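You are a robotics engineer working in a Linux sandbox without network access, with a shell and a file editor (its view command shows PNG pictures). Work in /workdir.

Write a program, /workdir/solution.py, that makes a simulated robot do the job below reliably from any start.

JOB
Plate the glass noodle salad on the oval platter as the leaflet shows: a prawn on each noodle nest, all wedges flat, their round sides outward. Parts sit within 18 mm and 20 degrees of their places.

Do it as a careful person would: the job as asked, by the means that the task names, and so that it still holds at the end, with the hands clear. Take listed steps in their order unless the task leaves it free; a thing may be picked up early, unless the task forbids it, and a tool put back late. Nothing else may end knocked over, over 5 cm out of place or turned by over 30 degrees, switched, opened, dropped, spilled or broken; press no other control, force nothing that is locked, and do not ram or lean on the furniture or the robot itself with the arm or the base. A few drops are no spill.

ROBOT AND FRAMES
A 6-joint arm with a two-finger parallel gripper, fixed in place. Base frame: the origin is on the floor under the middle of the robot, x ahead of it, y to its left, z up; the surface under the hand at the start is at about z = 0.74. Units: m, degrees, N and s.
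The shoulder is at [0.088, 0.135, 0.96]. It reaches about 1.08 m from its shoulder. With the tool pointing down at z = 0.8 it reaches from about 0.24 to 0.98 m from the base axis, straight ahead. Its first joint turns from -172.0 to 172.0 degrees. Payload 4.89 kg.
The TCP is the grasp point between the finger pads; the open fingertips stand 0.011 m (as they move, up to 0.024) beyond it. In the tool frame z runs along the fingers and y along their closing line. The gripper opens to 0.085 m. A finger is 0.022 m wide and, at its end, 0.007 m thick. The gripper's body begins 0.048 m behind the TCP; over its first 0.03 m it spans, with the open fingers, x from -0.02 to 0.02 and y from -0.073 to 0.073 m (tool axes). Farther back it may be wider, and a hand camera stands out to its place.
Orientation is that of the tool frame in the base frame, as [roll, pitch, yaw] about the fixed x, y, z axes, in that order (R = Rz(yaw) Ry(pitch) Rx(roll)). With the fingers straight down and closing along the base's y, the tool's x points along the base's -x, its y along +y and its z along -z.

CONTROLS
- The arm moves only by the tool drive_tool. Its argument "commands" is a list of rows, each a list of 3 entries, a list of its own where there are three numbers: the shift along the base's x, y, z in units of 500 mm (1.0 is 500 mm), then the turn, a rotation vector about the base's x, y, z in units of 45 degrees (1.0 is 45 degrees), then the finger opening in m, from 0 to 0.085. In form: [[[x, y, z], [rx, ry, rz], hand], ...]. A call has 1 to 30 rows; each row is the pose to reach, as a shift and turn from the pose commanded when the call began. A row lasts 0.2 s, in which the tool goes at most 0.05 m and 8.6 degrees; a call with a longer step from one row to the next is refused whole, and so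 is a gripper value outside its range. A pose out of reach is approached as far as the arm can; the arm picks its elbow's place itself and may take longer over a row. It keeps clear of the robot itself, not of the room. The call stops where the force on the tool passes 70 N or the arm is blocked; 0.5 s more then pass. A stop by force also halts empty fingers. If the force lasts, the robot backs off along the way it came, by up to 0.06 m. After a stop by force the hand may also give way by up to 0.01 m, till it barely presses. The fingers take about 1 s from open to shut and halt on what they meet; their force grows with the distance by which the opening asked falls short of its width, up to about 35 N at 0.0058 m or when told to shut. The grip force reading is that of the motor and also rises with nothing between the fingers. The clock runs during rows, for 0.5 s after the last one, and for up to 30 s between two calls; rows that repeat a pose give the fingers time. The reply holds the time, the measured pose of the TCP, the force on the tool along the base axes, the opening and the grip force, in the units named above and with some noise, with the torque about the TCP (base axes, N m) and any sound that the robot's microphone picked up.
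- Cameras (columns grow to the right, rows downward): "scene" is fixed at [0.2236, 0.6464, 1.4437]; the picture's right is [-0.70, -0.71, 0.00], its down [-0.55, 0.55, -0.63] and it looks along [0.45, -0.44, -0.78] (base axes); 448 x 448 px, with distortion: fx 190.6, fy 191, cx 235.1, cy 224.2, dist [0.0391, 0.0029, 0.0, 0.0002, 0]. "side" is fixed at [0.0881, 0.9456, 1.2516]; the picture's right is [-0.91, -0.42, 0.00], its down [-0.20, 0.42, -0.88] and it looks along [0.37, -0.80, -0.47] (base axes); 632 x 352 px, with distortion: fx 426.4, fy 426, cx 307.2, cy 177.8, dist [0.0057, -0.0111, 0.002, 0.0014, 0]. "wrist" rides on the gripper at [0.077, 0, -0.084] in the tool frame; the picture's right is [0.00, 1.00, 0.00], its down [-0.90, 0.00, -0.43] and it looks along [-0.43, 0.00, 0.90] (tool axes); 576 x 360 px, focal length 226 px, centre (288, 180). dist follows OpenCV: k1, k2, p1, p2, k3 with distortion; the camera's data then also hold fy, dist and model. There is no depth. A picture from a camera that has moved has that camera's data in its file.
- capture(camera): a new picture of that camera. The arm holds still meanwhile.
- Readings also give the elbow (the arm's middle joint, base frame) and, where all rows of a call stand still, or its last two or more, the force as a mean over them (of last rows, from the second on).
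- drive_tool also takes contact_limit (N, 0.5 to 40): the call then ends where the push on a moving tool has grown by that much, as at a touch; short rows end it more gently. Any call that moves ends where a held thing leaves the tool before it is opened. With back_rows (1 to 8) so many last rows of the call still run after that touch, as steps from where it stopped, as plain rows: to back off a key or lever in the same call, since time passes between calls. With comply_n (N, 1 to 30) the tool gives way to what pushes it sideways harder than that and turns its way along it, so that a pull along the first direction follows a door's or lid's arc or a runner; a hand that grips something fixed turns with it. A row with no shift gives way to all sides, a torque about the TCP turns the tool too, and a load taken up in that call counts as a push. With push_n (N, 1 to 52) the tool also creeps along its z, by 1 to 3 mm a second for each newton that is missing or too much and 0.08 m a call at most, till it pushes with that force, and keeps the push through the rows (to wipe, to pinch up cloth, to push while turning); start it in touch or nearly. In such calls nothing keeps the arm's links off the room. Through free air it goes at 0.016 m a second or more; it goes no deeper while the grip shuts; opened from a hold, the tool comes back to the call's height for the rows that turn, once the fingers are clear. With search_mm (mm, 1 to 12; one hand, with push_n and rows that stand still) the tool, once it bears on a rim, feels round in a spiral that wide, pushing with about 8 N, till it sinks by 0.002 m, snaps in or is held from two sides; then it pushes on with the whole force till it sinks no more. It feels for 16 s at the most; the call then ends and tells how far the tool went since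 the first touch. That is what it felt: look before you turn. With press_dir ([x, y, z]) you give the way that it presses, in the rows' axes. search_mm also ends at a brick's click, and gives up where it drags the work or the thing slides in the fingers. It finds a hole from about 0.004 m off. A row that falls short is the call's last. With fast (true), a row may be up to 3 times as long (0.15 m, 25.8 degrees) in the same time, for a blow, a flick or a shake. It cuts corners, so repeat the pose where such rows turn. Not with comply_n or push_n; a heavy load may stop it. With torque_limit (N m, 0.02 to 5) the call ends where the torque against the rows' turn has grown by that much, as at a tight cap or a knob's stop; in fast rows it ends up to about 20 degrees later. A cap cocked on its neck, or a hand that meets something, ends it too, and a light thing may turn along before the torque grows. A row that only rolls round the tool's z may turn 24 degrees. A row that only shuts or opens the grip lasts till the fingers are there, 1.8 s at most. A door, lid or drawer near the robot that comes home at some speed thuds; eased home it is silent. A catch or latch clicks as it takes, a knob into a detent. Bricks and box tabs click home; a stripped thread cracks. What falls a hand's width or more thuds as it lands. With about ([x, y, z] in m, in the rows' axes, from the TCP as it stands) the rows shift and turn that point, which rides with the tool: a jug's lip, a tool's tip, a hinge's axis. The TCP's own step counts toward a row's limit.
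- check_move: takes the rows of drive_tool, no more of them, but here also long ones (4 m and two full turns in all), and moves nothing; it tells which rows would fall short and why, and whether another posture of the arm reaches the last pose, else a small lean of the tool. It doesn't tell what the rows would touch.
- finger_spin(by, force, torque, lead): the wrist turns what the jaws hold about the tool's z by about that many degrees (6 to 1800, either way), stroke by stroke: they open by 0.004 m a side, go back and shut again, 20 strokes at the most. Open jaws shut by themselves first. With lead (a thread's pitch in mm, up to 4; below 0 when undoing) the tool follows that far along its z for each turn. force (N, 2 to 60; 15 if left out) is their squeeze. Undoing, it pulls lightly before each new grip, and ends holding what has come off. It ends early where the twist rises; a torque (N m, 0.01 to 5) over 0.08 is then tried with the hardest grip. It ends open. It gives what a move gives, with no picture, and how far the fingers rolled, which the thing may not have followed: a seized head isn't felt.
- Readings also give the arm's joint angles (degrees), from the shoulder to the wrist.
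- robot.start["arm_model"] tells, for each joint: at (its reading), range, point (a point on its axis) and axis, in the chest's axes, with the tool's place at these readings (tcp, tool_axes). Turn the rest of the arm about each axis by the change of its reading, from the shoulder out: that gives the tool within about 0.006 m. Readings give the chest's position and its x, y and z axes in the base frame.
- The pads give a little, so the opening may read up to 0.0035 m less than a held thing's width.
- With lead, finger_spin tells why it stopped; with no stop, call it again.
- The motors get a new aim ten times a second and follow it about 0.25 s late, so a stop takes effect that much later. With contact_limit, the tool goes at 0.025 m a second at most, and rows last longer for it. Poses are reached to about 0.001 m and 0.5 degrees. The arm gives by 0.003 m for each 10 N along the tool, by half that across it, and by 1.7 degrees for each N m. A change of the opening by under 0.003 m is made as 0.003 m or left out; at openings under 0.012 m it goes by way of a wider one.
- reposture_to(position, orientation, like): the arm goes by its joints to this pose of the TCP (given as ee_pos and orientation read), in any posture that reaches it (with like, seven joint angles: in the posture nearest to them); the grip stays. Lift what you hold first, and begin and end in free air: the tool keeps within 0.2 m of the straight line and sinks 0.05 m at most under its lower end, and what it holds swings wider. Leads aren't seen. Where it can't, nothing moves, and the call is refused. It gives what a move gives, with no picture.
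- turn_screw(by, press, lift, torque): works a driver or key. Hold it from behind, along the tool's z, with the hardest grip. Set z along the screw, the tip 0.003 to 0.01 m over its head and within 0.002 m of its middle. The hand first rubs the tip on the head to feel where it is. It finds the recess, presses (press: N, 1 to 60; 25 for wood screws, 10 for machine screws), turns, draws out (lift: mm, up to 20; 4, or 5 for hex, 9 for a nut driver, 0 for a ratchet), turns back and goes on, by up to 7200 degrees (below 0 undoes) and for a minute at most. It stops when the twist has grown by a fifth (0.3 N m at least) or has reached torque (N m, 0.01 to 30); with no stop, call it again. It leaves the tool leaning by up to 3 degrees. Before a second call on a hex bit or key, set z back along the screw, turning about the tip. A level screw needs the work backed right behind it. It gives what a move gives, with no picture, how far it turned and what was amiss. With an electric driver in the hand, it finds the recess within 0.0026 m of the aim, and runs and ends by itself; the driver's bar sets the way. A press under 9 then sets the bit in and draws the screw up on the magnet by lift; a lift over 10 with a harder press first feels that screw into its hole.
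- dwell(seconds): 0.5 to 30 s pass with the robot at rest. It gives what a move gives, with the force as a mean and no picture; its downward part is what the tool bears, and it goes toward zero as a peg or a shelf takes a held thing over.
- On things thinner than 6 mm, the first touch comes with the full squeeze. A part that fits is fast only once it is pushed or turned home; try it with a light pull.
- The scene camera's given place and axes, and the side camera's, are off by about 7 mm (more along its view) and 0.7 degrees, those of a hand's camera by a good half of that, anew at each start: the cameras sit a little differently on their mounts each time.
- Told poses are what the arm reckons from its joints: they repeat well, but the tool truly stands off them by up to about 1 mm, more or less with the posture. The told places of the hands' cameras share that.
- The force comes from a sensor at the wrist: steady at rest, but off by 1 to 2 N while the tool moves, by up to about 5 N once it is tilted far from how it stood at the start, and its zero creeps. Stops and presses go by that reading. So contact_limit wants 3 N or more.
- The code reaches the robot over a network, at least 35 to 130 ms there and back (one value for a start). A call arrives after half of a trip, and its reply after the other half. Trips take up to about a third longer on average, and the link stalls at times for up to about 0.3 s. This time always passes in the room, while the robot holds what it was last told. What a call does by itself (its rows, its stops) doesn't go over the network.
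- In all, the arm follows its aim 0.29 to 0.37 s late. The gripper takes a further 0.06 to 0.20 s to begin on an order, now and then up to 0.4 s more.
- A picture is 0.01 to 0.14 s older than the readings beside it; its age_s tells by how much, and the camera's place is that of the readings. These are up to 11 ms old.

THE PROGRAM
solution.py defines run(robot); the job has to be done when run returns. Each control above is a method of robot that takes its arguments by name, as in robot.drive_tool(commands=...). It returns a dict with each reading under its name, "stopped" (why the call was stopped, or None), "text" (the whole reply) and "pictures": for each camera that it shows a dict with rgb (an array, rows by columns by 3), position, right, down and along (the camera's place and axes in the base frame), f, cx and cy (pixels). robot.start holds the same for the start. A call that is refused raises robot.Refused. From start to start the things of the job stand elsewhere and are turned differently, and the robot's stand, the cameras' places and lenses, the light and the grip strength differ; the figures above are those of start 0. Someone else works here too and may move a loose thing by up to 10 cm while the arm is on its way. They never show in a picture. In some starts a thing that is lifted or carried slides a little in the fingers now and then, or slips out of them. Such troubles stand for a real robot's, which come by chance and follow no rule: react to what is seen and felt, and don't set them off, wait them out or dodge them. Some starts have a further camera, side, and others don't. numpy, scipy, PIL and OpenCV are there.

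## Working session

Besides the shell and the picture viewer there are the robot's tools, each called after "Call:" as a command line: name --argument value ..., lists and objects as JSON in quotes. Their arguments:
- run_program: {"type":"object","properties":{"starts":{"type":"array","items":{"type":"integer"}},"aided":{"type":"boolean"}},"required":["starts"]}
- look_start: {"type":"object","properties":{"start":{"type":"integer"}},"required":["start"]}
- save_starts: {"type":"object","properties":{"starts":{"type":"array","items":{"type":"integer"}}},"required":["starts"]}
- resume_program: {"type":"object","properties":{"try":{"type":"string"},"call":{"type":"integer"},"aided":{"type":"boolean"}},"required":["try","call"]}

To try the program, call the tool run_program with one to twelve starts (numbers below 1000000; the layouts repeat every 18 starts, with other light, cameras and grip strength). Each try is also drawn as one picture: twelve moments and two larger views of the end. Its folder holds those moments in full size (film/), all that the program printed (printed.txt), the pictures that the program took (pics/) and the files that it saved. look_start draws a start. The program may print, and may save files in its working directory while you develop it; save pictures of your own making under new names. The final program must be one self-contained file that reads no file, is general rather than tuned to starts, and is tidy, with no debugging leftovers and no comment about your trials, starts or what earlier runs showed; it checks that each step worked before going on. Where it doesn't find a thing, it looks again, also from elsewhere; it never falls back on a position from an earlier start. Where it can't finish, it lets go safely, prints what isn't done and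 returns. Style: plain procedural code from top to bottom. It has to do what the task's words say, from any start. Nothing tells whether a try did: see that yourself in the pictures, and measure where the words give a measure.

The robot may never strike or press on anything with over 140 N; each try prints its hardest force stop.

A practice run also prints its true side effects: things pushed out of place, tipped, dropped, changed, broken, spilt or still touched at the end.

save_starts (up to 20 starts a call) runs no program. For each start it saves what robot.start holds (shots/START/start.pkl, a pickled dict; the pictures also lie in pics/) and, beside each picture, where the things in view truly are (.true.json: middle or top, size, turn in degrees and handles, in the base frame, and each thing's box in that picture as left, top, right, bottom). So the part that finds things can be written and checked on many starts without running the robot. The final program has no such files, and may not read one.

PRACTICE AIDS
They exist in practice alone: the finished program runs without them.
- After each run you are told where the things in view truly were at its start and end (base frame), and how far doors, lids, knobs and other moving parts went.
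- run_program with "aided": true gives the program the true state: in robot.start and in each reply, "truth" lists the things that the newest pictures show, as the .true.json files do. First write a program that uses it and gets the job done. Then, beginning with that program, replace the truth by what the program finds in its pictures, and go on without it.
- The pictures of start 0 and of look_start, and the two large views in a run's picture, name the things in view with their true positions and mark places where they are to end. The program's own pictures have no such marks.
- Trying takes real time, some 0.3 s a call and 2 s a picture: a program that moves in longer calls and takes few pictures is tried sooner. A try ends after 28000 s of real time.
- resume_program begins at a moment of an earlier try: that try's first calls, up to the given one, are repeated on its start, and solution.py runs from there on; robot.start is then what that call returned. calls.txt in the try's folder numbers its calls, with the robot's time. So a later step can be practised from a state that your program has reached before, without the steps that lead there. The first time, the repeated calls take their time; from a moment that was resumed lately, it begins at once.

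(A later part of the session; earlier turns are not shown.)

```bash
cd /workdir && cat src/c_views.py src/d_room.py
```

```text
# ---------------------------------------------------------------- pictures

def make_view(picture, mount=np.zeros(6)):
    """A picture with its camera; mount is the camera's shift and turn from where it is said to be."""
    axes = np.array([picture["right"], picture["down"], picture["along"]], float)
    return SimpleNamespace(
        picture=picture, at=np.array(picture["position"]) + mount[:3] @ axes,
        axes=Rotation.from_rotvec(mount[3:]).as_matrix() @ axes,
        focal=np.array([picture["f"], picture.get("fy", picture["f"])]),
        centre=np.array([picture["cx"], picture["cy"]]) - 0.5, dist=picture.get("dist"))


def project(view, points):
    local = (points - view.at) @ view.axes.T
    xy = local[..., :2] / np.maximum(local[..., 2:], 1e-3)
    if view.dist is not None:
        k1, k2, p1, p2, k3 = view.dist
        r2 = np.minimum((xy ** 2).sum(-1, keepdims=True), 5)
        xy = xy * (1 + r2 * (k1 + r2 * (k2 + r2 * k3)) + 2 * (xy @ [[p2], [p1]])) + r2 * [p2, p1]
    return xy * view.focal + view.centre


def sample(image, pixels):
    table = np.clip(pixels, -9, 9999).astype(np.float32).reshape(-1, pixels.shape[-2], 2)
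    values = [cv2.remap(image, table[k:k + 30000], None, cv2.INTER_LINEAR) for k in range(0, len(table), 30000)]
    return np.concatenate(values).reshape(pixels.shape[:-1] + image.shape[2:])


def log_colour(rgb):
    """Brightness, redness and yellowness, as logarithms of green, red over green and green over blue."""
    red, green, blue = np.moveaxis(np.log(np.asarray(rgb, np.float32) + 4), -1, 0)
    return np.stack([green, red - green, green - blue], -1)


def hue_of(colour):
    return np.degrees(np.arctan2(colour[..., 2], colour[..., 1])), np.hypot(colour[..., 1], colour[..., 2])


def within(value, low, high, soft):
    return np.clip(np.minimum(value - low, high - value) / soft + 1, 0, 1)


def clear_of_fingers(xy):
    """Whether rays of the hand camera (right and down over along) pass the open fingers."""
    across, down = np.abs(xy[..., 0]), xy[..., 1]
    return (down < 0.10) | ((across < 0.24) & (down < 0.58)) | ((across > 0.70) & (down < 0.36))


def develop(view, white):
    """Add to a view of the hand camera its colours, the part free of the fingers, and its edges.

    An edge is kept as a vector of twice its normal's angle, so that its two sides count alike.
    """
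    rgb = view.picture["rgb"].astype(np.float32)
    view.colour = log_colour(rgb) - np.float32(white)
    rays = (np.moveaxis(np.mgrid[:rgb.shape[0], :rgb.shape[1]][::-1], 0, -1) - view.centre) / view.focal
    view.free = clear_of_fingers(rays).astype(np.float32)
    smooth, level = cv2.GaussianBlur(rgb, (0, 0), 0.6), cv2.GaussianBlur(rgb, (0, 0), 4) + 6
    channels = np.float32([[0, 1, 0], [1.8, -1.8, 0], [0, 1.3, -1.3]])
    gx, gy = (cv2.transform(cv2.Scharr(smooth, -1, *order) / 32 / level, channels) for order in ((1, 0), (0, 1)))
    energy = (gx * gx + gy * gy).sum(-1)
    direction = np.dstack([(gx * gx - gy * gy).sum(-1), 2 * (gx * gy).sum(-1)]) * view.free[..., None]
    floor = max(0.025 ** 2, 3 * float(np.median(energy)))
    view.sharp = direction / (cv2.dilate(energy, np.ones((3, 3))) + floor)[..., None]
    view.broad = direction / (energy + floor)[..., None]
    return view


def outline_in(view, model, p, R):
    """Pixels, doubled normals and weights of a model's outline in a view, for many poses at once."""
    eye = np.einsum("nji,nj->ni", R, view.at - p)[:, None]
    sight = eye - model[:, :3]
    facing = np.maximum((sight * model[:, 6:9]).sum(-1), (sight * model[:, 9:12]).sum(-1)) >= 0
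    points = model[:, :3] + model[:, 12:13] * unit(np.cross(model[:, 3:6], sight))
    axes = R.transpose(0, 2, 1)
    pixels = project(view, points @ axes + p[:, None])
    step = unit(project(view, (points + 1e-4 * model[:, 3:6]) @ axes + p[:, None]) - pixels)
    normals = np.stack([step[..., 1] ** 2 - step[..., 0] ** 2, -2 * step[..., 0] * step[..., 1]], -1)
    weights = facing * model[:, 13]
    return pixels, normals * (weights / weights.sum(-1, keepdims=True))[..., None]


def outline_score(views, model, p, R):
    total = 0.0
    for view in views:
        pixels, normals = outline_in(view, model, p, R)
        total = total + (sample(view.sharp, pixels) * normals).sum((1, 2))
    return total / len(views)


def climb(score, spread, rounds=9, count=90):
    """The offsets from zero, of about the given spread, at which a score of many offsets is highest."""
    random = np.random.default_rng(0)
    best, cover = np.zeros(len(spread)), np.eye(len(spread))
    for _ in range(rounds):
        tries = best + random.standard_normal((count, len(spread))) @ np.linalg.cholesky(cover).T
        tries[0] = best
        good = tries[np.argsort(-score(tries * spread))[:count // 7]]
        cover = 0.3 * cover + 0.7 * (good - best).T @ (good - best) / len(good)
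        best = good.mean(0)
    return best * spread


def refine(views, model, pose, spread, rounds=9):
    """Fit a pose to the edges in the views; spread bounds the search in x, y, z and the turns about them."""
    def moved(offsets):
        return pose.p + offsets[:, :3], Rotation.from_rotvec(offsets[:, 3:], degrees=True).as_matrix() @ pose.R

    p, R = moved(climb(lambda d: outline_score(views, model, *moved(d)), np.array(spread, float), rounds)[None])
    return make_pose(p[0], R[0], score=float(outline_score(views, model, p, R)[0]))


def mosaic(views, points, feature, power=6):
    """A feature of the views at points in space, mostly from the nearest view, and the distance of that view."""
    total, weights, nearest = 0.0, 1e-9, np.inf
    for view in views:
        pixels = project(view, points)
        distance = np.where(sample(view.free, pixels) > 0.99, np.linalg.norm(points - view.at, axis=-1), np.inf)
        weight = (0.4 / distance)[..., None] ** power
        total = total + weight * feature(view, pixels).reshape(points.shape[:-1] + (-1,))
        weights, nearest = weights + weight, np.minimum(nearest, distance)
    return (total / weights).astype(np.float32), nearest


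def colour_at(view, pixels):
    return sample(view.colour, pixels)


def sheet(pose, xs, ys):
    """A raster of points in the xy plane of a pose."""
    return posed(pose, at_height(grid(xs, ys), 0.0)).reshape(len(xs), len(ys), 3)


def morph(image, operation, cells):
    disc = cv2.getStructuringElement(cv2.MORPH_ELLIPSE, (cells, cells))
    return cv2.morphologyEx(image.astype(np.float32), operation, disc)


# ---------------------------------------------------------------- the platter and the room

def best_match(evidence, wanted, unwanted, places, yaws):
    """The place and yaw at which there is most evidence at the wanted points and least at the unwanted ones."""
    best = make_pose(places[0], np.eye(3), score=-np.inf)
    for R in turn(UP, yaws):
        plus, minus = (evidence(places[:, None] + points @ R.T).mean(1) for points in (wanted, unwanted))
        which = np.argmax(plus - minus)
        if plus[which] - minus[which] > best.score:
            best = make_pose(places[which], R, score=float(plus[which] - minus[which]))
    return best


def spot_platter(views, middle, span, step):
    """The platter's rough pose, by its green leaf in a rim that is not green; None if no view shows it."""
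    greens = []
    for view in views:
        colour = log_colour(view.picture["rgb"])
        greens.append(within(colour[..., 1], -9, -0.16, 0.1) * within(colour[..., 2], 0.3, 9, 0.15))

    def green(points):
        return np.max([sample(mask, project(view, points)) for view, mask in zip(views, greens)], axis=0)

    steps = np.arange(-span, span, step)
    found = best_match(green, np.r_[oval(0.92, 32), oval(0.6, 12)], oval(1.12, 32),
                       middle + at_height(grid(steps, steps), 0.0), np.arange(0, 180, step * 600))
    return found if found.score > 0.3 else None


def leaf_edge(view, platter, reach):
    """Where a view shows the leaf's edge: points of the platter, and the pixels and normals found for them."""
    edge = oval(1.0)
    pixels = project(view, posed(platter, edge))
    step = unit(np.roll(pixels, -1, 0) - np.roll(pixels, 1, 0))
    normals = step[:, ::-1] * [-1, 1]
    offsets = np.arange(-reach - 2, reach + 2.1, 0.5)
    strips = sample(view.picture["rgb"].astype(np.float32), pixels[:, None] + offsets[:, None] * normals[:, None])
    rise = strips[:, 4:, 2] - strips[:, :-4, 2]
    rows, peak = np.arange(len(edge)), np.clip(rise.argmax(1), 2, rise.shape[1] - 3)
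    around = np.maximum(rise[rows[:, None], peak[:, None] + np.arange(-2, 3)] - rise[rows, peak][:, None] / 2, 0)
    shift = offsets[peak + 2] + 0.5 * around @ np.arange(-2, 3) / (around.sum(1) + 1e-6)
    inner, outer = strips[:, 0], strips[:, -1]
    good = ((rise[rows, peak] > 0.3 * outer[:, 2]) & (outer[:, 2] > 1.5 * inner[:, 2]) & (strips.min((1, 2)) > 2)
            & (inner[:, 1] > 1.15 * inner[:, 0]) & (inner[:, 1] > 1.3 * inner[:, 2]))
    return edge[good], (pixels + shift[:, None] * normals)[good], normals[good]


def fit_leaf(pictures, platter, mount, calibrate):
    """Fit the platter's pose, and to calibrate also the hand camera's mount, to the leaf's edge.

    Gives the pose, the mount and the number of edge points that agree with them.
    """
    def unpack(x):
        pose = make_pose(platter.p + [x[0], x[1], 0.0], turn(UP, x[2]) @ platter.R)
        return pose, mount + x[3:] if calibrate else mount

    def misfit(x, edges):
        pose, offset = unpack(x)
        gaps = [((project(make_view(picture, offset), posed(pose, edge)) - pixels) * normals).sum(1)
                for picture, (edge, pixels, normals) in zip(pictures, edges)]
        return np.concatenate(gaps + [x[:3] * [1, 1, 0.01]] + 10 * [offset / np.repeat([0.03, 0.05], 3)])

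    x = np.zeros(9 if calibrate else 3)
    for reach in (12, 6, 3):
        pose, offset = unpack(x)
        edges = [leaf_edge(make_view(picture, offset), pose, reach) for picture in pictures]
        fit = least_squares(misfit, x, args=(edges,), loss="cauchy", f_scale=reach / 6, x_scale="jac")
        x = fit.x
    return *unpack(x), int((np.abs(fit.fun[:-63]) < 1.5).sum())


def rim_white(views, platter):
    """The colour of the platter's white rim, by which the other colours are judged."""
    points = posed(platter, oval(1.09) + 0.005 * UP)
    rgb = np.concatenate([sample(view.picture["rgb"], project(view, points)) for view in views])
    rgb = rgb[rgb.min(1) > 60]
    unclipped = rgb[rgb.max(1) < 250]
    return np.median(log_colour(unclipped if len(unclipped) > 30 else rgb), axis=0)


def woodiness(colour):
    hue, strength = hue_of(colour)
    return within(hue, 45, 80, 8) * within(strength, 0.26, 0.7, 0.08) * within(colour[..., 0], -1.4, 9, 0.2)


def map_table(world):
    """The table's frame (x away from the robot, from the platter) and its near, far, right and left ends."""
    steps = np.arange(-0.9, 0.9, 0.004)
    middle = at_height(world.platter.p, world.platter.p[2] - LEAF_HEIGHT)
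    points = sheet(make_pose(middle, np.eye(3)), steps, steps)
    colour, distance = mosaic(world.views, points, colour_at)
    wood = morph((woodiness(colour) > 0.5) & (distance < 0.85), cv2.MORPH_OPEN, 7) > 0
    labels, _ = ndimage.label(ndimage.binary_dilation(wood, iterations=10))
    wood &= labels == np.argmax(np.bincount(labels[wood]))
    border = (wood & ~ndimage.binary_erosion(wood) & ndimage.binary_erosion(distance < 0.85, iterations=3))

    def straightness(yaw):
        spots = (points[border] - middle) @ turn(UP, yaw)
        return sum((np.histogram(spots[:, axis], np.arange(-1.3, 1.3, 0.006))[0] ** 2).sum() for axis in (0, 1))

    world.table = make_pose(middle, turn(UP, max(heading(middle) + np.arange(-45, 45, 0.5), key=straightness)))
    spots = local(world.table, points[wood])
    world.near, world.far = np.percentile(spots[:, 0], [0.2, 99.8])
    world.right, world.left = np.percentile(spots[:, 1], [0.1, 99.9])


def map_leaflet(world):
    """The pose of the leaflet's foot (x to its back), found as a long pale edge on the wood behind the platter."""
    def wood(points):
        return mosaic(world.views, points, lambda view, pixels: woodiness(colour_at(view, pixels)))[0][..., 0]

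    xs, ys = np.arange(-0.1, 0.7, 0.004), np.arange(-0.7, 0.7, 0.004)
    points = sheet(world.table, xs, ys)
    raster = np.where(oval_size(local(world.platter, points)) < RIM + 0.05, 1, wood(points)).astype(np.float32)

    def paper(spots):
        return 1 - sample(raster, (local(world.table, spots)[..., 1::-1] - [ys[0], xs[0]]) / 0.004)

    half, height = LEAFLET[0] / 2, LEAFLET[1]
    inside = at_height(grid([0.005, 0.015, 0.04], np.linspace(-half + 0.01, half - 0.01, 15)), 0.0)
    outside = at_height(np.r_[grid([-0.005, -0.015], np.linspace(-half, half, 15)),
                              grid([0.0, 0.01, 0.02], [-half - 0.025, -half - 0.01, half + 0.01, half + 0.025])], 0.0)
    places = posed(world.table, at_height(grid(np.arange(0.1, 0.45, 0.005), np.arange(-0.3, 0.3, 0.008)), 0.0))
    foot = best_match(paper, inside, outside, places, heading(world.table.R[:, 0]) + np.arange(-30, 31, 2.0))
    slope = height * turn([0, 1, 0], LEAFLET_LEAN) @ UP
    corners = np.array([[0, half, 0] + slope / 2, [0, half, 0], [0, -half, 0], [0, -half, 0] + slope / 2])
    model = np.concatenate([curve(np.linspace(a, b, 20)) for a, b in zip(corners, corners[1:])])
    views = [view for view in world.views if sample(view.free, project(view, posed(foot, inside))).mean() > 0.5]
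    world.leaflet = refine(views or world.views, model, foot, [0.005, 0.005, 0, 0, 0, 1.5]) if foot.score > 0.4 else None


def fit_board(world, points):
    """A board's pose and half sizes, from points that lie on it."""
    middle, size, yaw = cv2.minAreaRect(np.float32(points[:, :2] * 1000))
    pose = make_pose(at_height(np.array(middle) / 1000, points[0, 2]), turn(UP, yaw))
    half = np.array(size) / 2000
    views = sorted(world.views, key=lambda view: np.linalg.norm(view.at - pose.p))[:6]
    line = np.linspace(-0.9, 0.9, 25)

    def side_scores(axis, sign, reaches, R):
        points = np.zeros((len(line), 3))
        points[:, 1 - axis] = line * half[1 - axis]
        places = pose.p + np.outer(sign * reaches, R[:, axis])
        return outline_score(views, curve(points), places, np.tile(R, (len(places), 1, 1)))

    steps = np.arange(-0.010, 0.0101, 0.0005)
    fits = []
    for R in turn(UP, np.arange(-3, 3.1, 0.3)) @ pose.R:
        scores = np.array([[side_scores(axis, sign, half[axis] + steps, R) for sign in (-1, 1)] for axis in (0, 1)])
        fits.append((scores.max(-1).sum(), R, half[:, None] + steps[scores.argmax(-1)]))
    _, R, reaches = max(fits, key=lambda fit: fit[0])
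    return make_pose(pose.p + R[:, :2] @ (reaches[:, 1] - reaches[:, 0]) / 2, R, half=reaches.mean(1))


def map_boards_and_cloth(world):
    """The boards are large grey patches on the table, the cloth is a patch of blue checks."""
    xs, ys = np.arange(world.near, world.far, 0.002), np.arange(world.right + 0.02, world.left, 0.002)
    points = sheet(world.table, xs, ys) + BOARD_HEIGHT * UP
    colour, distance = mosaic(world.views, points, colour_at)
    off_platter = oval_size(local(world.platter, points)) > RIM + 0.05
    blue = morph((colour[..., 2] < -0.22) & off_platter, cv2.MORPH_OPEN, 3)
    cloth = morph(morph(blue, cv2.MORPH_CLOSE, 25), cv2.MORPH_OPEN, 11)
    world.cloth = make_pose(points[0, 0], world.table.R, mask=morph(cloth, cv2.MORPH_DILATE, 9))
    grey = (colour[..., 1:].sum(-1) < 0.2) & (colour[..., 0] > -1.4) & (distance < 0.85) & off_platter
    grey &= (world.cloth.mask == 0) & (leaflet_height(world, points, 0.03) == 0)
    labels, count = ndimage.label(morph(ndimage.binary_fill_holes(grey), cv2.MORPH_OPEN, 17))
    world.boards = []
    for label in range(1, count + 1):
        patch = points[labels == label]
        if len(patch) * 0.002 ** 2 > 0.025 and local(world.table, patch.mean(0))[0] < 0.2:
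            world.boards.append(fit_board(world, patch))


def leaflet_height(world, points, margin):
    """How high the leaflet and its stand rise over the table under the points."""
    if world.leaflet is None:
        return np.zeros(points.shape[:-1])
    spots = local(world.leaflet, points)
    lean = np.radians(LEAFLET_LEAN)
    depth = LEAFLET[1] * np.sin(lean)
    under = (np.abs(spots[..., 1]) < LEAFLET[0] / 2 + margin) & (spots[..., 0] < 2 * depth + margin)
    return under * np.clip((spots[..., 0] + margin) / np.tan(lean), 0, LEAFLET[1] * np.cos(lean) + margin)


def support(world, points, margin=0.0):
    """The height of the table, a board or the platter under the points."""
    height = np.zeros(points.shape[:-1])
    for board in world.boards:
        height[(np.abs(local(board, points)[..., :2]) < board.half + margin).all(-1)] = BOARD_HEIGHT
    size = oval_size(local(world.platter, points))
    dish = np.interp(size, [1.03, RIM - 0.05], [LEAF_HEIGHT, RIM_HEIGHT])
    return world.table.p[2] + np.where(size < RIM + 0.01 + margin / LEAF[1], dish, height)


def furniture(world, points, margin):
    """The height of what is to be given a wide berth: the leaflet, the cloth and whatever lies past the table."""
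    spots = local(world.table, points)
    outside = (spots[..., 0] > world.far) | (spots[..., 1] < world.right + margin) | (spots[..., 1] > world.left)
    height = np.maximum(leaflet_height(world, points, margin), 2.0 * outside)
    if world.cloth is not None:
        cells = local(world.cloth, points)[..., 1::-1] / 0.002
        height = np.maximum(height, 0.04 * (sample(world.cloth.mask, cells) > 0.5))
    return np.where(height > 0, world.table.p[2] + height, 0.0)


def in_sight(world, view, point, radius=0.024):
    """Whether a view shows all of a thing at that point."""
    rays = np.linspace(point + 0.02 * UP, view.at, 25)
    return (sample(view.free, project(view, point + ring(radius, 0.0, 8))).min() > 0.99
            and (leaflet_height(world, rays, 0.01) < rays[:, 2] - world.table.p[2]).all())
```

```bash
cd /workdir && cat src/e_parts.py src/f_arm.py
```

```text
# ---------------------------------------------------------------- finding the parts

LOW = 0.7
ON_NEST_BONUS = 0.3  # a prawn stands out less against the noodles
# The outline score from which a part counts as seen, and the ways in which it may lie, each with its handicap.
CLEAR_FIT = {"nest": 0.17, "prawn": 0.42, "onion": 0.42, "tomato": 0.42, "lime": 0.42, "bowl": 0.3}
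STANCES = {kind: [(np.eye(3), 0.0), (turn([1, 0, 0], 90), 0.05), (turn([1, 0, 0], -90), 0.15)] for kind in WEDGES}
STANCES.update(prawn=[(np.eye(3), 0.0), (turn([1, 0, 0], 180), 0.08)], other=[(np.eye(3), 0.0)])


def colour_match(kind, colour):
    """How well colours suit a kind of part, from 0 to 1."""
    hue, strength = hue_of(colour)
    if kind == "tomato":
        return within(hue, 15, np.maximum(39, 25 + 13 * strength), 5) * within(strength, 0.6, 9, 0.3)
    if kind == "prawn":
        return within(hue, 10, 43, 6) * within(strength, 0.2, 0.7, 0.12)
    if kind == "lime":
        return within(hue, 88, 106, 12 + 18 * (hue > 100)) * within(strength, 0.42, 9, 0.15)
    if kind == "bowl":
        return within(hue, 42, 62, 7) * within(strength, 0.7, 9, 0.25)
    if kind == "nest":
        return within(hue, 62, 82, 7) * within(strength, 0.17, 0.5, 0.1)
    return within(colour[..., 1], -0.05, 0.07, 0.06) * within(colour[..., 2], -0.03, 0.22, 0.1)


def likeness(kind, view, pixels):
    """A cheap cue for a kind of part: its colour, and for the pale ones their brightness or their strands."""
    colour = colour_at(view, pixels)
    match = colour_match(kind, colour)
    if kind == "onion":
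        return np.clip(1.6 * (colour[..., 0] - colour[..., 2] + 1.5), 0, None)
    if kind == "nest":
        return 2.5 * match * np.linalg.norm(sample(view.broad, pixels), axis=-1)
    return match


def candidates(world, views, kind, points):
    """Points of a raster of 2 mm at which a kind of part may lie."""
    cue, distance = mosaic(views, points, lambda view, pixels: likeness(kind, view, pixels), 2)
    cue = cv2.GaussianBlur(morph(cue, cv2.MORPH_TOPHAT, 33 if kind in ROUND else 19), (0, 0), 3 if kind in WEDGES else 5)
    peaks = (cue == cv2.dilate(cue, np.ones((11, 11)))) & (cue > 0.14) & (distance < 0.7)
    size = oval_size(local(world.platter, points))
    peaks &= (furniture(world, points, -0.01) == 0) & ((size < 1.0) | (size > RIM))
    peaks &= local(world.table, points)[..., 0] > world.near - 0.01
    return points[peaks][np.argsort(-cue[peaks])]


def rough_poses(views, kind, xy, heights, stance):
    """For each height, the best of all turns and of the places round xy, for a part in the given stance."""
    R = turn(UP, np.arange(0, 1 if kind in ROUND else 360, 10.0)) @ stance
    steps = np.arange(-0.012, 0.0125, 0.0015)
    places = grid(heights, xy[0] + steps, xy[1] + steps)[:, [1, 2, 0]]
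    middle = places.mean(0)
    total = 0.0
    for view in views:
        pixels, normals = outline_in(view, OUTLINE[kind, tilt_of(stance) > 45][::2], np.tile(middle, (len(R), 1)), R)
        shifts = (project(view, places) - project(view, middle)).astype(np.float32)
        found = sample(view.broad, pixels.astype(np.float32)[:, None] + shifts[None, :, None])
        total = total + np.einsum("ypmc,ymc->yp", found, normals.astype(np.float32)) / len(views)
    poses = []
    for scores, spots in zip(np.split(total, len(heights), axis=1), np.split(places, len(heights))):
        which, where = np.unravel_index(np.argmax(scores), scores.shape)
        poses.append(make_pose(spots[where], R[which], score=float(scores.max())))
    return poses


def settled(world, kind, pose, margin):
    """A level pose lowered onto what is under it, aslant if that is a board's edge; margin widens the boards."""
    sole = SOLE[kind] @ pose.R.T
    plane = np.c_[np.ones(len(sole)), sole[:, :2]]
    height, *slope = linprog([1, 0, 0], -plane, -support(world, pose.p + sole, margin), bounds=(None, None)).x
    normal = unit(UP - at_height(slope, 0.0))
    tilt = turn(np.cross(UP, normal), np.degrees(np.arccos(normal[2])))
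    return make_pose(at_height(pose.p, height + SIZE[kind][2] / 2 / normal[2]), tilt @ pose.R)


def ways_to_rest(world, kind, rough):
    """The different poses in which a part may come to rest from its rough poses, each with a handicap."""
    ways = []
    for margin in (0.0, -0.003, 0.003, -0.008, 0.008):
        for pose in rough:
            way = settled(world, kind, pose, margin)
            if all(abs(way.p[2] - old.p[2]) > 0.001 or apart(way.p, old.p) > 0.004 or angle_between(way.R, old.R) > 25
                   for old, _ in ways):
                ways.append((way, 4 * abs(margin)))
    return ways


def fit_part(world, views, kind, xy, levels, stance):
    """The best pose of a part near xy: resting on one of the levels, across two of them, or on something else."""
    standing = tilt_of(stance) > 45
    uneven = len(levels) > 1 and not standing
    heights = np.array(levels + [np.mean(levels)] * uneven) - (BODY[kind] @ stance.T)[:, 2].min()
    rough = sorted(rough_poses(views, kind, xy, heights, stance), key=lambda pose: -pose.score)
    if rough[0].score * colour_fit(views, kind, rough[0]) < 0.85 * CLEAR_FIT[kind]:
        return None
    model, spin, stereo = OUTLINE[kind, standing], 0 if kind in ROUND else 4, len(views) > 1
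    fits = []
    for start, handicap in ways_to_rest(world, kind, rough) if uneven else [(pose, 0.0) for pose in rough]:
        lean = 1.5 * (tilt_of(start.R @ stance.T) > 2 and kind != "nest")
        fit = refine(views, model, start, [0.001, 0.001, 0.0003 * stereo, lean, lean, spin], 7)
        fit.score *= 1 - 2 * handicap - 50 * abs(fit.p[2] - start.p[2])
        fit.p[2] = start.p[2]
        fits.append(fit)
    best = max(fits, key=lambda pose: pose.score)
    if stereo and kind != "nest" and not standing and best.score < 1.4 * CLEAR_FIT[kind]:
        free = refine(views, model, rough[0], [0.001, 0.001, 0.002, 7, 7, spin], 13)
        propped = free.p[2] > best.p[2] + 0.003 and posed(free, BODY[kind])[:, 2].min() > levels[0] - 0.002
        if propped and free.score > best.score + 0.1 and tilt_of(free.R @ stance.T) < 45:
            return free
    return best


def colour_fit(views, kind, pose):
    """How well the colours inside a part at that pose suit its kind, from 0.25 to 1."""
    standing = tilt_of(pose.R) > 45
    inner = posed(pose, INNER[kind] * [1, 1, 0 if standing else np.sign(pose.R[2, 2])])
    matches = []
    for view in views:
        colour = np.median(colour_at(view, project(view, inner)), axis=0)
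        match = colour_match("nest" if kind == "onion" and standing else kind, colour)
        if kind == "onion" and not standing:
            around = colour_at(view, project(view, posed(pose, BODY[kind] * [1.2, 1.4, 1])))
            match *= within(colour[0] - colour[2] - np.percentile(around[:, 0] - around[:, 2], 60), 0.12, 9, 0.12)
        matches.append(match)
    return min(1.0, 0.25 + 0.5 * (max(matches) + np.mean(matches)))


def shape_fit(views, kind, pose):
    """How clearly the views show the outline of a part at that pose; from 1 up it is taken to be there.

    Edges that all run one way, as those of a board or a finger, count for nothing.
    """
    model = OUTLINE[kind, tilt_of(pose.R) > 45]
    shapes = []
    for view in views:
        pixels, normals = (values[0] for values in outline_in(view, model, pose.p[None], pose.R[None]))
        votes = (sample(view.sharp, pixels) * normals).sum(-1)
        crosswise = (votes.sum() - np.linalg.norm(votes @ unit(normals))) / (1 - np.linalg.norm(normals.sum(0)))
        shapes.append(min(votes.sum(), 1.15 * crosswise))
    return np.mean(shapes) / CLEAR_FIT[kind]


def levels_round(world, point):
    """The heights of the surfaces that a part at about this point may rest on."""
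    heights = support(world, np.r_[point[None], point + ring(0.015, 0.0, 12), point + ring(0.032, 0.0, 24)])
    known = world.table.p[2] + np.array([0.0, LEAF_HEIGHT, BOARD_HEIGHT])
    return [float(level) for level in known if (np.abs(heights - level) < 1e-7).any()] or [float(heights[0])]


def identify(world, views, kind, point, levels):
    """The part of that kind near the point, in whichever way it lies, or None."""
    near = sorted((view for view in views if in_sight(world, view, point)), key=lambda view: np.linalg.norm(view.at - point))
    near = [view for view in near[:3] if np.linalg.norm(view.at - point) < 1.6 * np.linalg.norm(near[0].at - point)]
    best = None
    for stance, handicap in STANCES.get(kind, STANCES["other"]) if near else ():
        pose = fit_part(world, near, kind, point, levels, stance)
        if pose is not None:
            sure = shape_fit(near, kind, pose) * colour_fit(near, kind, pose) - handicap
            part = make_pose(pose.p, pose.R, kind=kind, stance=stance, sure=sure)
            part.sure += ON_NEST_BONUS * any(rides_on(part, nest) for nest in world.parts)
            best = part if best is None or part.sure > best.sure else best
        if best is not None and best.sure > 1.25 and kind != "prawn":
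            break
    return best if best is not None and best.sure > LOW else None


def find_parts(world, views, middle, radius, expected=()):
    """All parts that the views show within a radius of a point; expected ones are looked for where they last were."""
    steps = np.arange(-radius - 0.03, radius + 0.03, 0.002)
    points = sheet(make_pose(middle, np.eye(3)), steps, steps)
    nest_top = world.platter.p[2] + SIZE["nest"][2]
    found = []
    for kind, on_nest in [(kind, False) for kind in SIZE] + [("prawn", True)]:
        level = nest_top if on_nest else world.table.p[2] + 0.005
        spots = list(candidates(world, views, kind, at_height(points, level + SIZE[kind][2] - 0.003)))
        spots += [part.p for part in expected if part.kind == kind and (part.p[2] > nest_top) == on_nest
                  and all(apart(part.p, spot) > 0.008 for spot in spots)]
        for spot in spots:
            if apart(spot, middle) < radius + 0.01 and (not on_nest or oval_size(local(world.platter, spot)) < 1):
                found.append(identify(world, views, kind, spot, [nest_top] if on_nest else levels_round(world, spot)))
    parts = []
    for part in sorted(filter(None, found), key=lambda part: -part.sure):
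        if not any(clashes(part, other) for other in parts):
            parts.append(part)
    return parts


def clashes(a, b):
    """Whether two parts would fill the same space, so that only one of them can be there."""
    reach = (SIZE[a.kind][1] + SIZE[b.kind][1]) / 2
    return apart(a.p, b.p) < 0.75 * reach and abs(a.p[2] - b.p[2]) < (SIZE[a.kind][2] + SIZE[b.kind][2]) / 2 - 0.005 + 0.02 * (a.kind == b.kind)


def rides_on(part, nest):
    return nest.kind == "nest" and apart(part.p, nest.p) < 0.02 and part.p[2] > nest.p[2] + 0.012


# ---------------------------------------------------------------- the arm and the hand

OPEN = 0.085
CRUISE = 0.056  # fingers and what they hold travel this far over the table, above the plated parts
HIGH = 0.33  # and this far above the leaflet
COMPASS = ring(1.0, 0.0, 24)[:-1]
BALL = np.r_[COMPASS[::3], unit(COMPASS[::3] - UP), -UP[None]]


def tip_of(gap):
    """How far the fingertips stand beyond the TCP."""
    return np.interp(gap, [0.0, 0.025, 0.04, 0.055, 0.07, 0.085], [0.0241, 0.0237, 0.0227, 0.0201, 0.016, 0.0109])


def hand_points(gap):
    """Points on the fingers, the gripper's body and its camera, in the tool frame."""
    def jaws(xs, profile):
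        return [[x, side * (gap / 2 + out), tip_of(gap) - back] for x in xs for out, back in profile for side in (-1, 1)]

    tips = jaws(np.linspace(-0.011, 0.011, 7), [(0, 0), (0.0035, 0), (0.0075, 0), (0.011, 0.002), (0.014, 0.004)])
    knuckles = jaws([-0.019, 0, 0.019], [(0.018, 0.039), (0.033, 0.045), (0.043, 0.07), (0.053, 0.095)])
    return np.r_[tips, knuckles, ring(0.02, -0.048, 4), ring(0.04, -0.085, 8), ring(0.045, -0.14, 8),
                 grid([-0.06, 0.07, 0.105], [-0.018, 0, 0.018], [-0.12, -0.096, -0.072])]


def wrist_of(world, pose):
    """The wrist's place from the shoulder, and the first joint's angle."""
    wrist = pose.p - 0.242 * pose.R[:, 2] - world.shoulder
    return wrist, heading(wrist) - np.degrees(np.arcsin(0.134 / max(np.hypot(*wrist[:2]), 0.134)))


def arm_points(world, pose):
    """Points on the wrist and the forearm, or None where the arm does not reach the pose."""
    wrist, swing = wrist_of(world, pose)
    side, along = turn(UP, swing)[:, 1], pose.R[:, 2]
    bend = wrist + 0.1 * unit(np.cross(side, along))
    forearm_end = bend - 0.134 * side
    span = np.linalg.norm(forearm_end)
    roll = np.degrees(np.arctan2(side @ pose.R[:, 0], side @ pose.R[:, 1]))
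    if not (0.157 < span < 0.808 and abs(roll) < 166 and np.hypot(*wrist[:2]) > 0.14):
        return None
    lift = np.degrees(np.arccos((0.425 ** 2 + span ** 2 - 0.392 ** 2) / (2 * 0.425 * span)))
    elbow = turn(side, -lift) @ unit(forearm_end) * 0.425
    middles = np.r_[[wrist + 0.06 * along, wrist, bend, bend - 0.067 * side], np.linspace(forearm_end, elbow, 6)]
    return (world.shoulder + middles[:, None] + 0.06 * BALL).reshape(-1, 3)


def parts_height(parts, points, margin):
    height = np.zeros(len(points))
    for part in parts:
        near = np.flatnonzero(np.abs(points[:, :2] - part.p[:2]).max(1) < 0.035 + margin)
        if len(near):
            body = posed(part, BODY[part.kind])
            over = near[(points[near] @ COMPASS.T < (body @ COMPASS.T).max(0) + margin).all(1)]
            height[over] = np.maximum(height[over], body[:, 2].max())
    return height


def headroom(world, pose, points, parts, margin=0.0015):
    """How far points on the tool stay above everything; negative where they don't, or the pose is out of reach."""
    arm = arm_points(world, pose)
    if arm is None or (arm[:, 2] < np.maximum(furniture(world, arm, 0.02), world.table.p[2] + 0.04)).any():
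        return -1.0
    points = posed(pose, points)
    floors = [support(world, points, margin), furniture(world, points, 0.012), parts_height(parts, points, margin)]
    return float((points[:, 2] - np.max(floors, axis=0)).min())


def tool_pose(world):
    return make_pose(world.state["ee_pos"], Rotation.from_euler("xyz", world.state["orientation"], degrees=True).as_matrix())


def yaw_and_lean(world, pose):
    """The tool's turn about the vertical, counted so that the last joint stays in its range, and its lean."""
    _, _, z, w = Rotation.from_matrix(pose.R @ DOWN).as_quat()
    swing = wrist_of(world, pose)[1]
    yaw = swing + wrap(np.degrees(2 * np.arctan2(z, w)) - swing)
    return yaw, Rotation.from_matrix(turn(UP, -yaw) @ pose.R @ DOWN).as_rotvec()


def line(world, start, goal, step=0.04, twist=7.0):
    """Poses from start to goal, at most that many metres and degrees apart."""
    (yaw0, lean0), (yaw1, lean1) = yaw_and_lean(world, start), yaw_and_lean(world, goal)
    angle = abs(yaw1 - yaw0) + np.degrees(np.linalg.norm(lean1 - lean0))
    count = int(max(np.linalg.norm(goal.p - start.p) / step, angle / twist)) + 1
    return [make_pose(start.p + s * (goal.p - start.p),
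                      turn(UP, yaw0 + s * (yaw1 - yaw0)) @ Rotation.from_rotvec(lean0 + s * (lean1 - lean0)).as_matrix() @ DOWN)
            for s in np.arange(1, count + 1) / count]


def through(world, corners, step=0.04, twist=7.0):
    return [pose for a, b in zip(corners, corners[1:]) for pose in line(world, a, b, step, twist)]


def route(world, start, goal, points, parts):
    """The corners of the shortest free way between two poses in the air, or None."""
    low, high = max(start.p[2], goal.p[2]), world.table.p[2] + HIGH
    ways = [[]]
    for z in (low, max(low, high)):
        raised = [make_pose(at_height(pose.p, z), pose.R) for pose in (start, goal)]
        spots = at_height(posed(world.table, grid([-0.1, 0.0, 0.1], np.arange(-0.45, 0.5, 0.15), [0])), z)
        ways += [raised] + [[make_pose(spot, R)] for spot in spots for R in (start.R, goal.R)]
        ways += [[make_pose(spot, start.R), make_pose(spot, goal.R)] for spot in spots]
        ways += [[raised[0], make_pose(spot, start.R), make_pose(spot, goal.R), raised[1]] for spot in spots[7:14]]
    ways = [[start] + way + [goal] for way in ways]
    ways.sort(key=lambda way: sum(np.linalg.norm(b.p - a.p) + 0.001 for a, b in zip(way, way[1:])))
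    need = min(0.006, max(headroom(world, start, points, parts, 0.005), 0.0))
    for way in ways:
        if all(headroom(world, pose, points, parts, 0.005) >= need for pose in through(world, way, 0.025, 10)):
            return way
    return None


def rows_to(world, poses):
    here = tool_pose(world)
    return [[((pose.p - here.p) / 0.5).tolist(),
             (Rotation.from_matrix(pose.R @ here.R.T).as_rotvec(degrees=True) / 45).tolist(), float(world.gap)]
            for pose in poses]


def drive(world, poses, **options):
    """Go through poses, one to a row; tells whether the last was reached."""
    for first in range(0, len(poses), 24):
        some = poses[first:first + 24]
        world.state = world.robot.drive_tool(commands=rows_to(world, some), **options)
        here = tool_pose(world)
        if world.state["stopped"] or np.linalg.norm(here.p - some[-1].p) > 0.006 or angle_between(here.R, some[-1].R) > 3:
            trace("short", world.state["stopped"], world.state["ee_pos"], world.state["force"], world.state["finger_gap"], world.state["grip_force"], world.state["time"], (some[-1].p - here.p), world.state["joint angles"], [l for l in world.state["text"].split("\n") if "sound" in l or "hear" in l])
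            return False
    return True


def move(world, goal, step=0.04, **options):
    return drive(world, line(world, tool_pose(world), goal, step), **options)


def travel(world, goal, load=np.zeros((0, 3)), step=0.04, twist=7.0):
    """Go to a pose in the air by a free way; load holds points on what is carried, in the tool frame."""
    way = route(world, tool_pose(world), goal, np.r_[hand_points(world.gap), load], world.parts)
    return way is not None and drive(world, through(world, way, step, twist))


def set_fingers(world, *gaps):
    world.gap = gaps[-1]
    world.state = world.robot.drive_tool(commands=[[[0, 0, 0], [0, 0, 0], float(gap)] for gap in gaps])


def feel_to(world, goal):
    """Go to a pose slowly, ending at the first light touch; gives how far short of it the tool stopped."""
    way = goal.p - tool_pose(world).p
    near = shifted(goal, -unit(way) * min(0.016, np.linalg.norm(way)))
    drive(world, line(world, tool_pose(world), near, 0.005) + line(world, near, goal, 0.002), contact_limit=4)
    return float((goal.p - tool_pose(world).p) @ unit(way))


def snap(world):
    return world.robot.capture(camera="wrist")["pictures"]["wrist"]


def look(world):
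    return develop(make_view(snap(world), world.mount), world.white)
```

```bash
cd /workdir && cat src/g_survey.py src/h_grasp.py
```

```text
# ---------------------------------------------------------------- looking round

def camera_over(point, z, yaw):
    """The upright tool pose at height z whose camera is over the point."""
    R = turn(UP, yaw) @ DOWN
    return make_pose(at_height(point - 0.077 * R[:, 0], z), R)


def find_platter(world):
    """Bring the hand over the platter and give its rough pose, or None."""
    start = world.robot.start
    level = at_height([0.3, 0.15], 0.74 + LEAF_HEIGHT)
    z = level[2] + HIGH
    guess = spot_platter([make_view(picture) for picture in start["pictures"].values()], level, 0.8, 0.02)
    here = tool_pose(world)
    move(world, make_pose(at_height(here.p, z), here.R))
    hunches = [] if guess is None else [guess.p]
    for spot in hunches + [turn(UP, azimuth) @ [0.55, 0, level[2]] for azimuth in (25, 50, 0)]:
        move(world, camera_over(spot - 0.05 * unit(at_height(spot, 0.0)), z, heading(spot)))
        views = [make_view(snap(world))]
        rough = spot_platter(views, spot, 0.4, 0.02)
        if rough is not None:
            return spot_platter(views, rough.p, 0.04, 0.005)
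    return None


def calibrate(world, platter):
    """Measure the platter, the hand camera's mount and the rim's white by pictures all round and a touch on the leaf."""
    pictures = []
    for height, yaws in ((HIGH, (0, 80, 140)), (0.15, (140, 50, -40, -140)), (HIGH, (-140, -80))):
        for yaw in heading(platter.p) - 12 + np.array(yaws):
            move(world, camera_over(platter.p - 0.04 * turn(UP, yaw)[:, 0], platter.p[2] + height, yaw))
            pictures.append(snap(world))
    platter, mount, _ = fit_leaf(pictures, platter, np.zeros(6), True)
    set_fingers(world, 0.0)
    on_leaf = make_pose(platter.p + tip_of(0.0) * UP, turn(UP, heading(platter.p)) @ DOWN)
    move(world, shifted(on_leaf, 0.1 * UP))
    move(world, shifted(on_leaf, 0.025 * UP))
    drive(world, line(world, tool_pose(world), shifted(on_leaf, -0.02 * UP), 0.002), contact_limit=4)
    trace("touch", world.state["ee_pos"], world.state["force"], world.state["stopped"])
    if world.state["stopped"]:
        platter.p[2] = world.state["ee_pos"][2] - tip_of(0.0)
    move(world, shifted(on_leaf, 0.15 * UP))
    set_fingers(world, OPEN)
    world.platter, world.mount, agreeing = fit_leaf(pictures, platter, mount, True)
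    views = [make_view(picture, world.mount) for picture in pictures]
    world.white = rim_white(views, world.platter)
    world.views = [develop(view, world.white) for view in views]
    trace("calibrated", world.platter.p, heading(world.platter.R[:, 0]), world.mount * 1e3, agreeing)
    return agreeing > 200


def sweep(world):
    """Pictures of the whole table from above."""
    views = []
    for row, x in enumerate((world.near + 0.07, 0.0, 0.16)):
        for y in (0.35, 0.0, -0.35)[::(-1) ** row]:
            spot = posed(world.table, [x, y, 0.0])
            yaws = heading(world.table.R[:, 0]) + np.array([0, 15, -15])
            poses = [camera_over(spot * [pull, pull, 1], spot[2] + HIGH, yaw) for pull in (1, 0.92, 0.84) for yaw in yaws]
            pose = next((pose for pose in poses if headroom(world, pose, hand_points(OPEN), []) > 0.01), None)
            if pose is not None and travel(world, pose):
                views.append(look(world))
    return views


def take_stock(world, views):
    """Replace what is known of the parts off the platter by the surest that the views show."""
    found = find_parts(world, views, world.table.p, 0.7)
    world.parts = [part for part in world.parts if on_platter(world, part)]
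    world.hints = []
    for part in found:
        if not any(clashes(part, other) for other in world.parts):
            wanted = sum(step[0] == part.kind for step in RECIPE) - sum(other.kind == part.kind for other in world.parts)
            (world.parts if wanted > 0 else world.hints).append(part)
    trace_parts("stock", world.parts)


def survey(world):
    """Find the platter, map the table and find the parts; tells whether that worked."""
    platter = find_platter(world)
    if platter is None or not calibrate(world, platter):
        return False
    map_table(world)
    map_leaflet(world)
    world.views += sweep(world)
    map_table(world)
    map_leaflet(world)
    map_boards_and_cloth(world)
    if world.platter.R[:, 1] @ world.table.R[:, 0] < 0:
        world.platter.R = turn(UP, 180) @ world.platter.R
    take_stock(world, world.views)
    return True


def on_platter(world, part):
    return oval_size(local(world.platter, part.p)) < 1.05


def viewpoints(world, point, standoff, liked):
    """Pairs of tool poses from which the point is seen straight down and from the side, the handiest first."""
    options = []
    for yaw, pitch, extra in grid(np.arange(0, 360, 20), [0, 15, -15, 30, -30], [0.0, 0.05, 0.16]):
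        R = turn(UP, heading(-liked[:, 0]) + yaw) @ turn([0, 1, 0], pitch) @ DOWN
        options.append((abs(wrap(yaw)) / 60 + abs(pitch) / 10 + 60 * extra, R, standoff + extra))
    for _, R, distance in sorted(options, key=lambda option: option[0]):
        pair = [make_pose(point - R @ offset, R) for offset in ([0.04 + 0.3 * distance, 0, distance + 0.01], [0, 0, distance])]
        pair = [aloft(world, pose, hand_points(OPEN)) for pose in pair]
        if all(headroom(world, pose, hand_points(OPEN), world.parts, 0.005) > 0.008 for pose in pair):
            yield pair


def aloft(world, pose, points):
    """The pose, raised as far as the points on the tool need to be at travelling height."""
    return shifted(pose, max(world.table.p[2] + CRUISE - posed(pose, points)[:, 2].min(), 0.0) * UP)


def inspect(world, point, standoff=0.065, liked=None):
    """Look at a point from two places and bring what is known of the parts round it up to date."""
    if world.gap != OPEN:
        set_fingers(world, OPEN)
    pairs = viewpoints(world, point, standoff, tool_pose(world).R if liked is None else liked)
    for pair, _ in zip(pairs, range(6)):
        views = [look(world) for pose in pair if travel(world, pose)]
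        if len(views) == 2:
            break
    else:
        return False
    radius = 0.02 + 0.8 * standoff

    def in_view(part, rule):
        return apart(part.p, point) < radius and rule(in_sight(world, view, part.p) for view in views)

    found = find_parts(world, views, point, radius, [part for part in world.parts if in_view(part, all)])
    trace_look(world, point, views, found)

    def covered(part):
        return any(rides_on(other, part) for other in found + world.parts)

    def glimpsed(part):
        return part.sure > 1 and any(other.kind == part.kind and apart(other.p, part.p) < 0.004 for other in found)

    kept = [part for part in world.parts if covered(part) or glimpsed(part) or not in_view(part, all) or apart(part.p, point) > 0.075]
    for part in found:
        rivals = [other for other in kept if clashes(part, other)]
        if part.sure > 1 and in_view(part, any) and (not rivals or in_view(part, all) and not covered(part)):
            kept = [other for other in kept if not clashes(part, other)] + [part]
    world.parts = kept
    return True


def follow_platter(world):
    """Check in a new picture where the platter is; tells whether it has moved, and with it what lies on it."""
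    old, picture = world.platter, snap(world)
    new, _, agreeing = fit_leaf([picture], old, world.mount, False)
    trace("platter", (new.p - old.p) * 1e3, angle_between(new.R, old.R), agreeing)
    rough = spot_platter([make_view(picture, world.mount)], old.p, 0.13, 0.007) if agreeing < 25 else None
    if rough is not None:
        rough.R = rough.R if rough.R[:, 0] @ old.R[:, 0] > 0 else turn(UP, 180) @ rough.R
        new, _, agreeing = fit_leaf([picture], rough, world.mount, False)
    if agreeing < 25 or (apart(new.p, old.p) < 0.004 and angle_between(new.R, old.R) < 2.5):
        return False
    for part in [part for part in world.parts if on_platter(world, part)]:
        vars(part).update(vars(carried_along(part, old, new)))
    world.platter = new
    return True


# ---------------------------------------------------------------- planning a move

HOLD_HEIGHTS = {"nest": ((0.010, 0.018), (0.005, 0.008, 0.0115)), "prawn": ((0.004, 0.010), (0.002, 0.004)),
                "bowl": ((0.012, 0.024), (0.007, 0.0115))}
WEDGE_HOLD_HEIGHTS = ((0.0, 0.013), (0.0025, 0.005, 0.008, 0.0107))
TIPPED = 56  # a standing wedge that is let go at this lean falls flat
# Soft food is dented when the jaws are sent more than a millimetre under its width, so they close by small steps.
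GRIP_STEP = 0.0004
# By kind: the grip force that is enough, and how far under the part's width the jaws are sent at first and at most.
SQUEEZE = {"nest": (0.9, 0.0008, 0.006), "prawn": (0.8, 0.0, 0.006), "bowl": (10.0, 0.003, 0.006)}
WEDGE_SQUEEZE = (0.8, 0.0004, 0.004)


def resting(part):
    """A part's frame with z up as it lies, and its body in that frame."""
    return make_pose(part.p, part.R @ part.stance.T), BODY[part.kind] @ part.stance.T


def is_standing(part):
    return tilt_of(part.stance) > 45


def closing_ways(part, tipping):
    """Directions in which the fingers may close on a part, in its resting frame, each with its cost.

    A standing wedge that is to be tipped over is held by its ends, so that no finger is under it when it is let go.
    """
    if part.kind in ROUND:
        return [(angle, 0.0) for angle in range(0, 360, 15)]
    if part.kind == "prawn":
        return [(angle, abs(np.sin(np.radians(angle))) * 1.5) for angle in range(0, 360, 15)]
    across, lengthwise = [(0, 0.0), (180, 0.0)], [(90, 5.0), (-90, 5.0)]
    if is_standing(part):
        return lengthwise if tipping else across
    return across + lengthwise


def hold_heights(part, tipping):
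    """The heights over a part's underside between which the pads bear on it, and those to which the tips may go."""
    if not is_standing(part):
        return HOLD_HEIGHTS.get(part.kind, WEDGE_HOLD_HEIGHTS)
    if tipping and part.stance[2, 1] > 0:
        return (0.0, 0.005), (0.0016,)
    top = SIZE[part.kind][1]
    return (top - 0.011, top), (top - 0.011, top - 0.008)


def grasps(world, part, roll, tipping):
    """Ways to hold a part, as tool poses in its resting frame, the best first; roll leans the pads against its sides."""
    frame, body = resting(part)
    bottom = body[:, 2].min()
    (low, high), tip_heights = hold_heights(part, tipping)
    now = yaw_and_lean(world, tool_pose(world))[0]
    options = []
    for angle, way_cost in closing_ways(part, tipping):
        spin = turn(UP, angle)
        spots = body @ spin
        sides = [spots[sign * spots[:, 1] > (sign * spots[:, 1]).max() - 0.0003].mean(0) for sign in (-1, 1)]
        width, middle = np.ptp(spots[:, 1]), np.mean(sides, axis=0)
        bearings = np.array([[[side[0], side[1], bottom + z] for z in np.linspace(low, high, 27)] for side in sides])
        twist = abs(yaw_and_lean(world, make_pose(frame.p, frame.R @ spin @ DOWN))[0] - now)
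        for pitch, height, offset in grid([0, 12, -12, 24, -24, 35, -35], tip_heights, np.arange(-0.012, 0.0121, 0.004)):
            R = turn([1, 0, 0], roll) @ turn([0, 1, 0], pitch) @ DOWN
            tip = np.array([middle[0] + offset, middle[1], bottom + height + 0.011 * abs(R[2, 0])])
            on_pad = (bearings - tip) @ R
            overlap = ((np.abs(on_pad[..., 0]) < 0.0085) & (on_pad[..., 2] < 0)).mean(1).min() * (high - low)
            if overlap > 0.0019:
                cost = way_cost + abs(pitch) / 8 + 150 * abs(offset) + 0.012 / overlap + 40 * height + twist / 200
                options.append(make_pose(spin @ (tip - tip_of(width) * R[:, 2]), spin @ R, width=width, cost=cost))
    return sorted(options, key=lambda grasp: grasp.cost)


def tool_at(frame, grasp):
    return make_pose(posed(frame, grasp.p), frame.R @ grasp.R)


def away_from(pose):
    """The way up along which the pads slide past what is between them."""
    return unit(UP - pose.R[2, 1] * pose.R[:, 1])


def access(world, pose, width, load, parts, gaps):
    """The widest of the gaps with which the fingers get to the pose and away again, or None."""
    if (headroom(world, pose, hand_points(width), parts) < 0.0004
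            or headroom(world, aloft(world, pose, np.r_[hand_points(width), load]), load, parts) < 0.004):
        return None
    for gap in gaps:
        if all(headroom(world, shifted(pose, back * away_from(pose)), hand_points(gap), parts) > 0.0004
               for back in (0.0, 0.01, 0.04)):
            return gap
    return None


def release_at(world, part, grasp, goals):
    """The first of the goals at which a part held so can be let go, and the fingers' gap for that; or None."""
    load, others = local(grasp, resting(part)[1]), all_but(world, part)
    for goal in goals:
        gap = access(world, tool_at(goal, grasp), grasp.width, load, others, grasp.width + np.array([0.008, 0.005]))
        if gap is not None:
            return goal, gap
    return None


def plan_move(world, part, goals, roll=0):
    """The best way to bring a part's resting frame to one of the goals, or None."""
    frame, body = resting(part)
    best = None
    for grasp in grasps(world, part, roll, tilt_of(goals[0].R) > 45) if goals else ():
        if best is not None and grasp.cost > best.cost:
            break
        pick = tool_at(frame, grasp)
        gaps = grasp.width + np.array([0.013, 0.009, 0.006])
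        entry_gap = access(world, pick, grasp.width, local(grasp, body), all_but(world, part), gaps)
        failures = sum(abs(pick.R[:, 1] @ old.R[:, 1]) > 0.9 for old in failures_at(world, part))
        if entry_gap is None or failures > 1:
            continue
        snug = headroom(world, pick, hand_points(entry_gap), []) < 0.0018
        cost = grasp.cost + 200 * (gaps[0] - entry_gap) + snug + 3 * failures
        release = release_at(world, part, grasp, [goal for goal in goals if best is None or cost + goal.cost < best.cost])
        if release is not None:
            best = SimpleNamespace(part=part, grasp=grasp, pick=pick, entry_gap=entry_gap, snug=snug,
                                   goal=release[0], exit_gap=release[1], cost=cost + release[0].cost)
    return best


def failures_at(world, part):
    """The tool poses from which a part lying about here has not come along."""
    return [pick for pick in world.failed if apart(pick.p, part.p) < 0.025]


def all_but(world, part):
    return [other for other in world.parts if other is not part and not rides_on(other, part)]


def has_room(world, body, parts):
    """Whether a body can be set there without landing on anything but its support."""
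    return (body[:, 2].min() > parts_height(parts, body, 0.0005).max() - 0.002
            and not furniture(world, body, 0.012).any())


def usable(world, part, goals):
    """The goals that have room for a part, the best first."""
    frame, body = resting(part)
    goals = [goal for goal in goals if has_room(world, posed(goal, body), all_but(world, part))]
    return sorted(goals, key=lambda goal: goal.cost + angle_between(goal.R, frame.R) / 360)


def place_of(world, step):
    """The pose that a step of the recipe asks for; a prawn goes on the very middle of its nest."""
    kind, x, y, yaw = step
    p = posed(world.platter, [x, y, SIZE[kind][2] / 2 + (kind == "prawn") * SIZE["nest"][2]])
    for part in world.parts:
        if kind == "prawn" and part.kind == "nest" and apart(part.p, p) < 0.012:
            p = at_height(part.p, p[2])
    return make_pose(p, world.platter.R @ turn(UP, yaw))


def final_goals(world, part, step):
    """Poses for a part's resting frame at its place: any turn for a round part, and a little aside if need be."""
    if step is None or is_standing(part):
        return []
    place = place_of(world, step)
    yaws = range(0, 360, 15) if part.kind in ROUND else [0]
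    outward = unit(at_height(place.p - world.platter.p, 0.0))
    shifts = [(0.0, 0 * UP)] + [(500 * way, way * turn(UP, angle) @ outward)
                                for way in (0.003, 0.006) for angle in range(0, 360, 90)]
    return usable(world, part, [make_pose(place.p + shift + 0.0005 * UP, place.R @ turn(UP, yaw), cost=cost)
                                for cost, shift in shifts for yaw in yaws])


def staging_goals(world, part, leans=(0,)):
    """Poses on free flat spots in easy reach, from which a part can be gripped anew; it may lean about its x."""
    spots = posed(world.table, grid(np.arange(world.near + 0.07, 0.15, 0.02), np.arange(-0.45, 0.45, 0.02), [0.0]))
    around = np.r_[ring(0.0, 0.0, 1), ring(0.025, 0.0, 12), ring(0.05, 0.0, 16)]
    others = all_but(world, part)
    free = []
    for spot in sorted(spots, key=lambda spot: apart(spot, part.p)):
        points = spot + around
        levels = support(world, points)
        if (0.42 < np.hypot(*spot[:2]) < 0.78 and np.ptp(levels) < 1e-4 and oval_size(local(world.platter, spot)) > RIM
                and not parts_height(others, points, 0.015).any() and not furniture(world, points, 0.08).any()
                and all(apart(spot, other) > 0.07 for other in free)):
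            free.append(at_height(spot, levels[0]))
        if len(free) == 3:
            break
    goals = []
    for yaw, lean in grid(np.arange(0, 360, 30), leans):
        R = turn(UP, yaw) @ turn([1, 0, 0], lean)
        for rise in (0.003, 0.005) if lean else (0.0005,):
            lift = (rise - (resting(part)[1] @ R[2]).min()) * UP
            goals += [make_pose(spot + lift, R, cost=apart(spot, part.p) + 200 * rise) for spot in free]
    return usable(world, part, goals)
```

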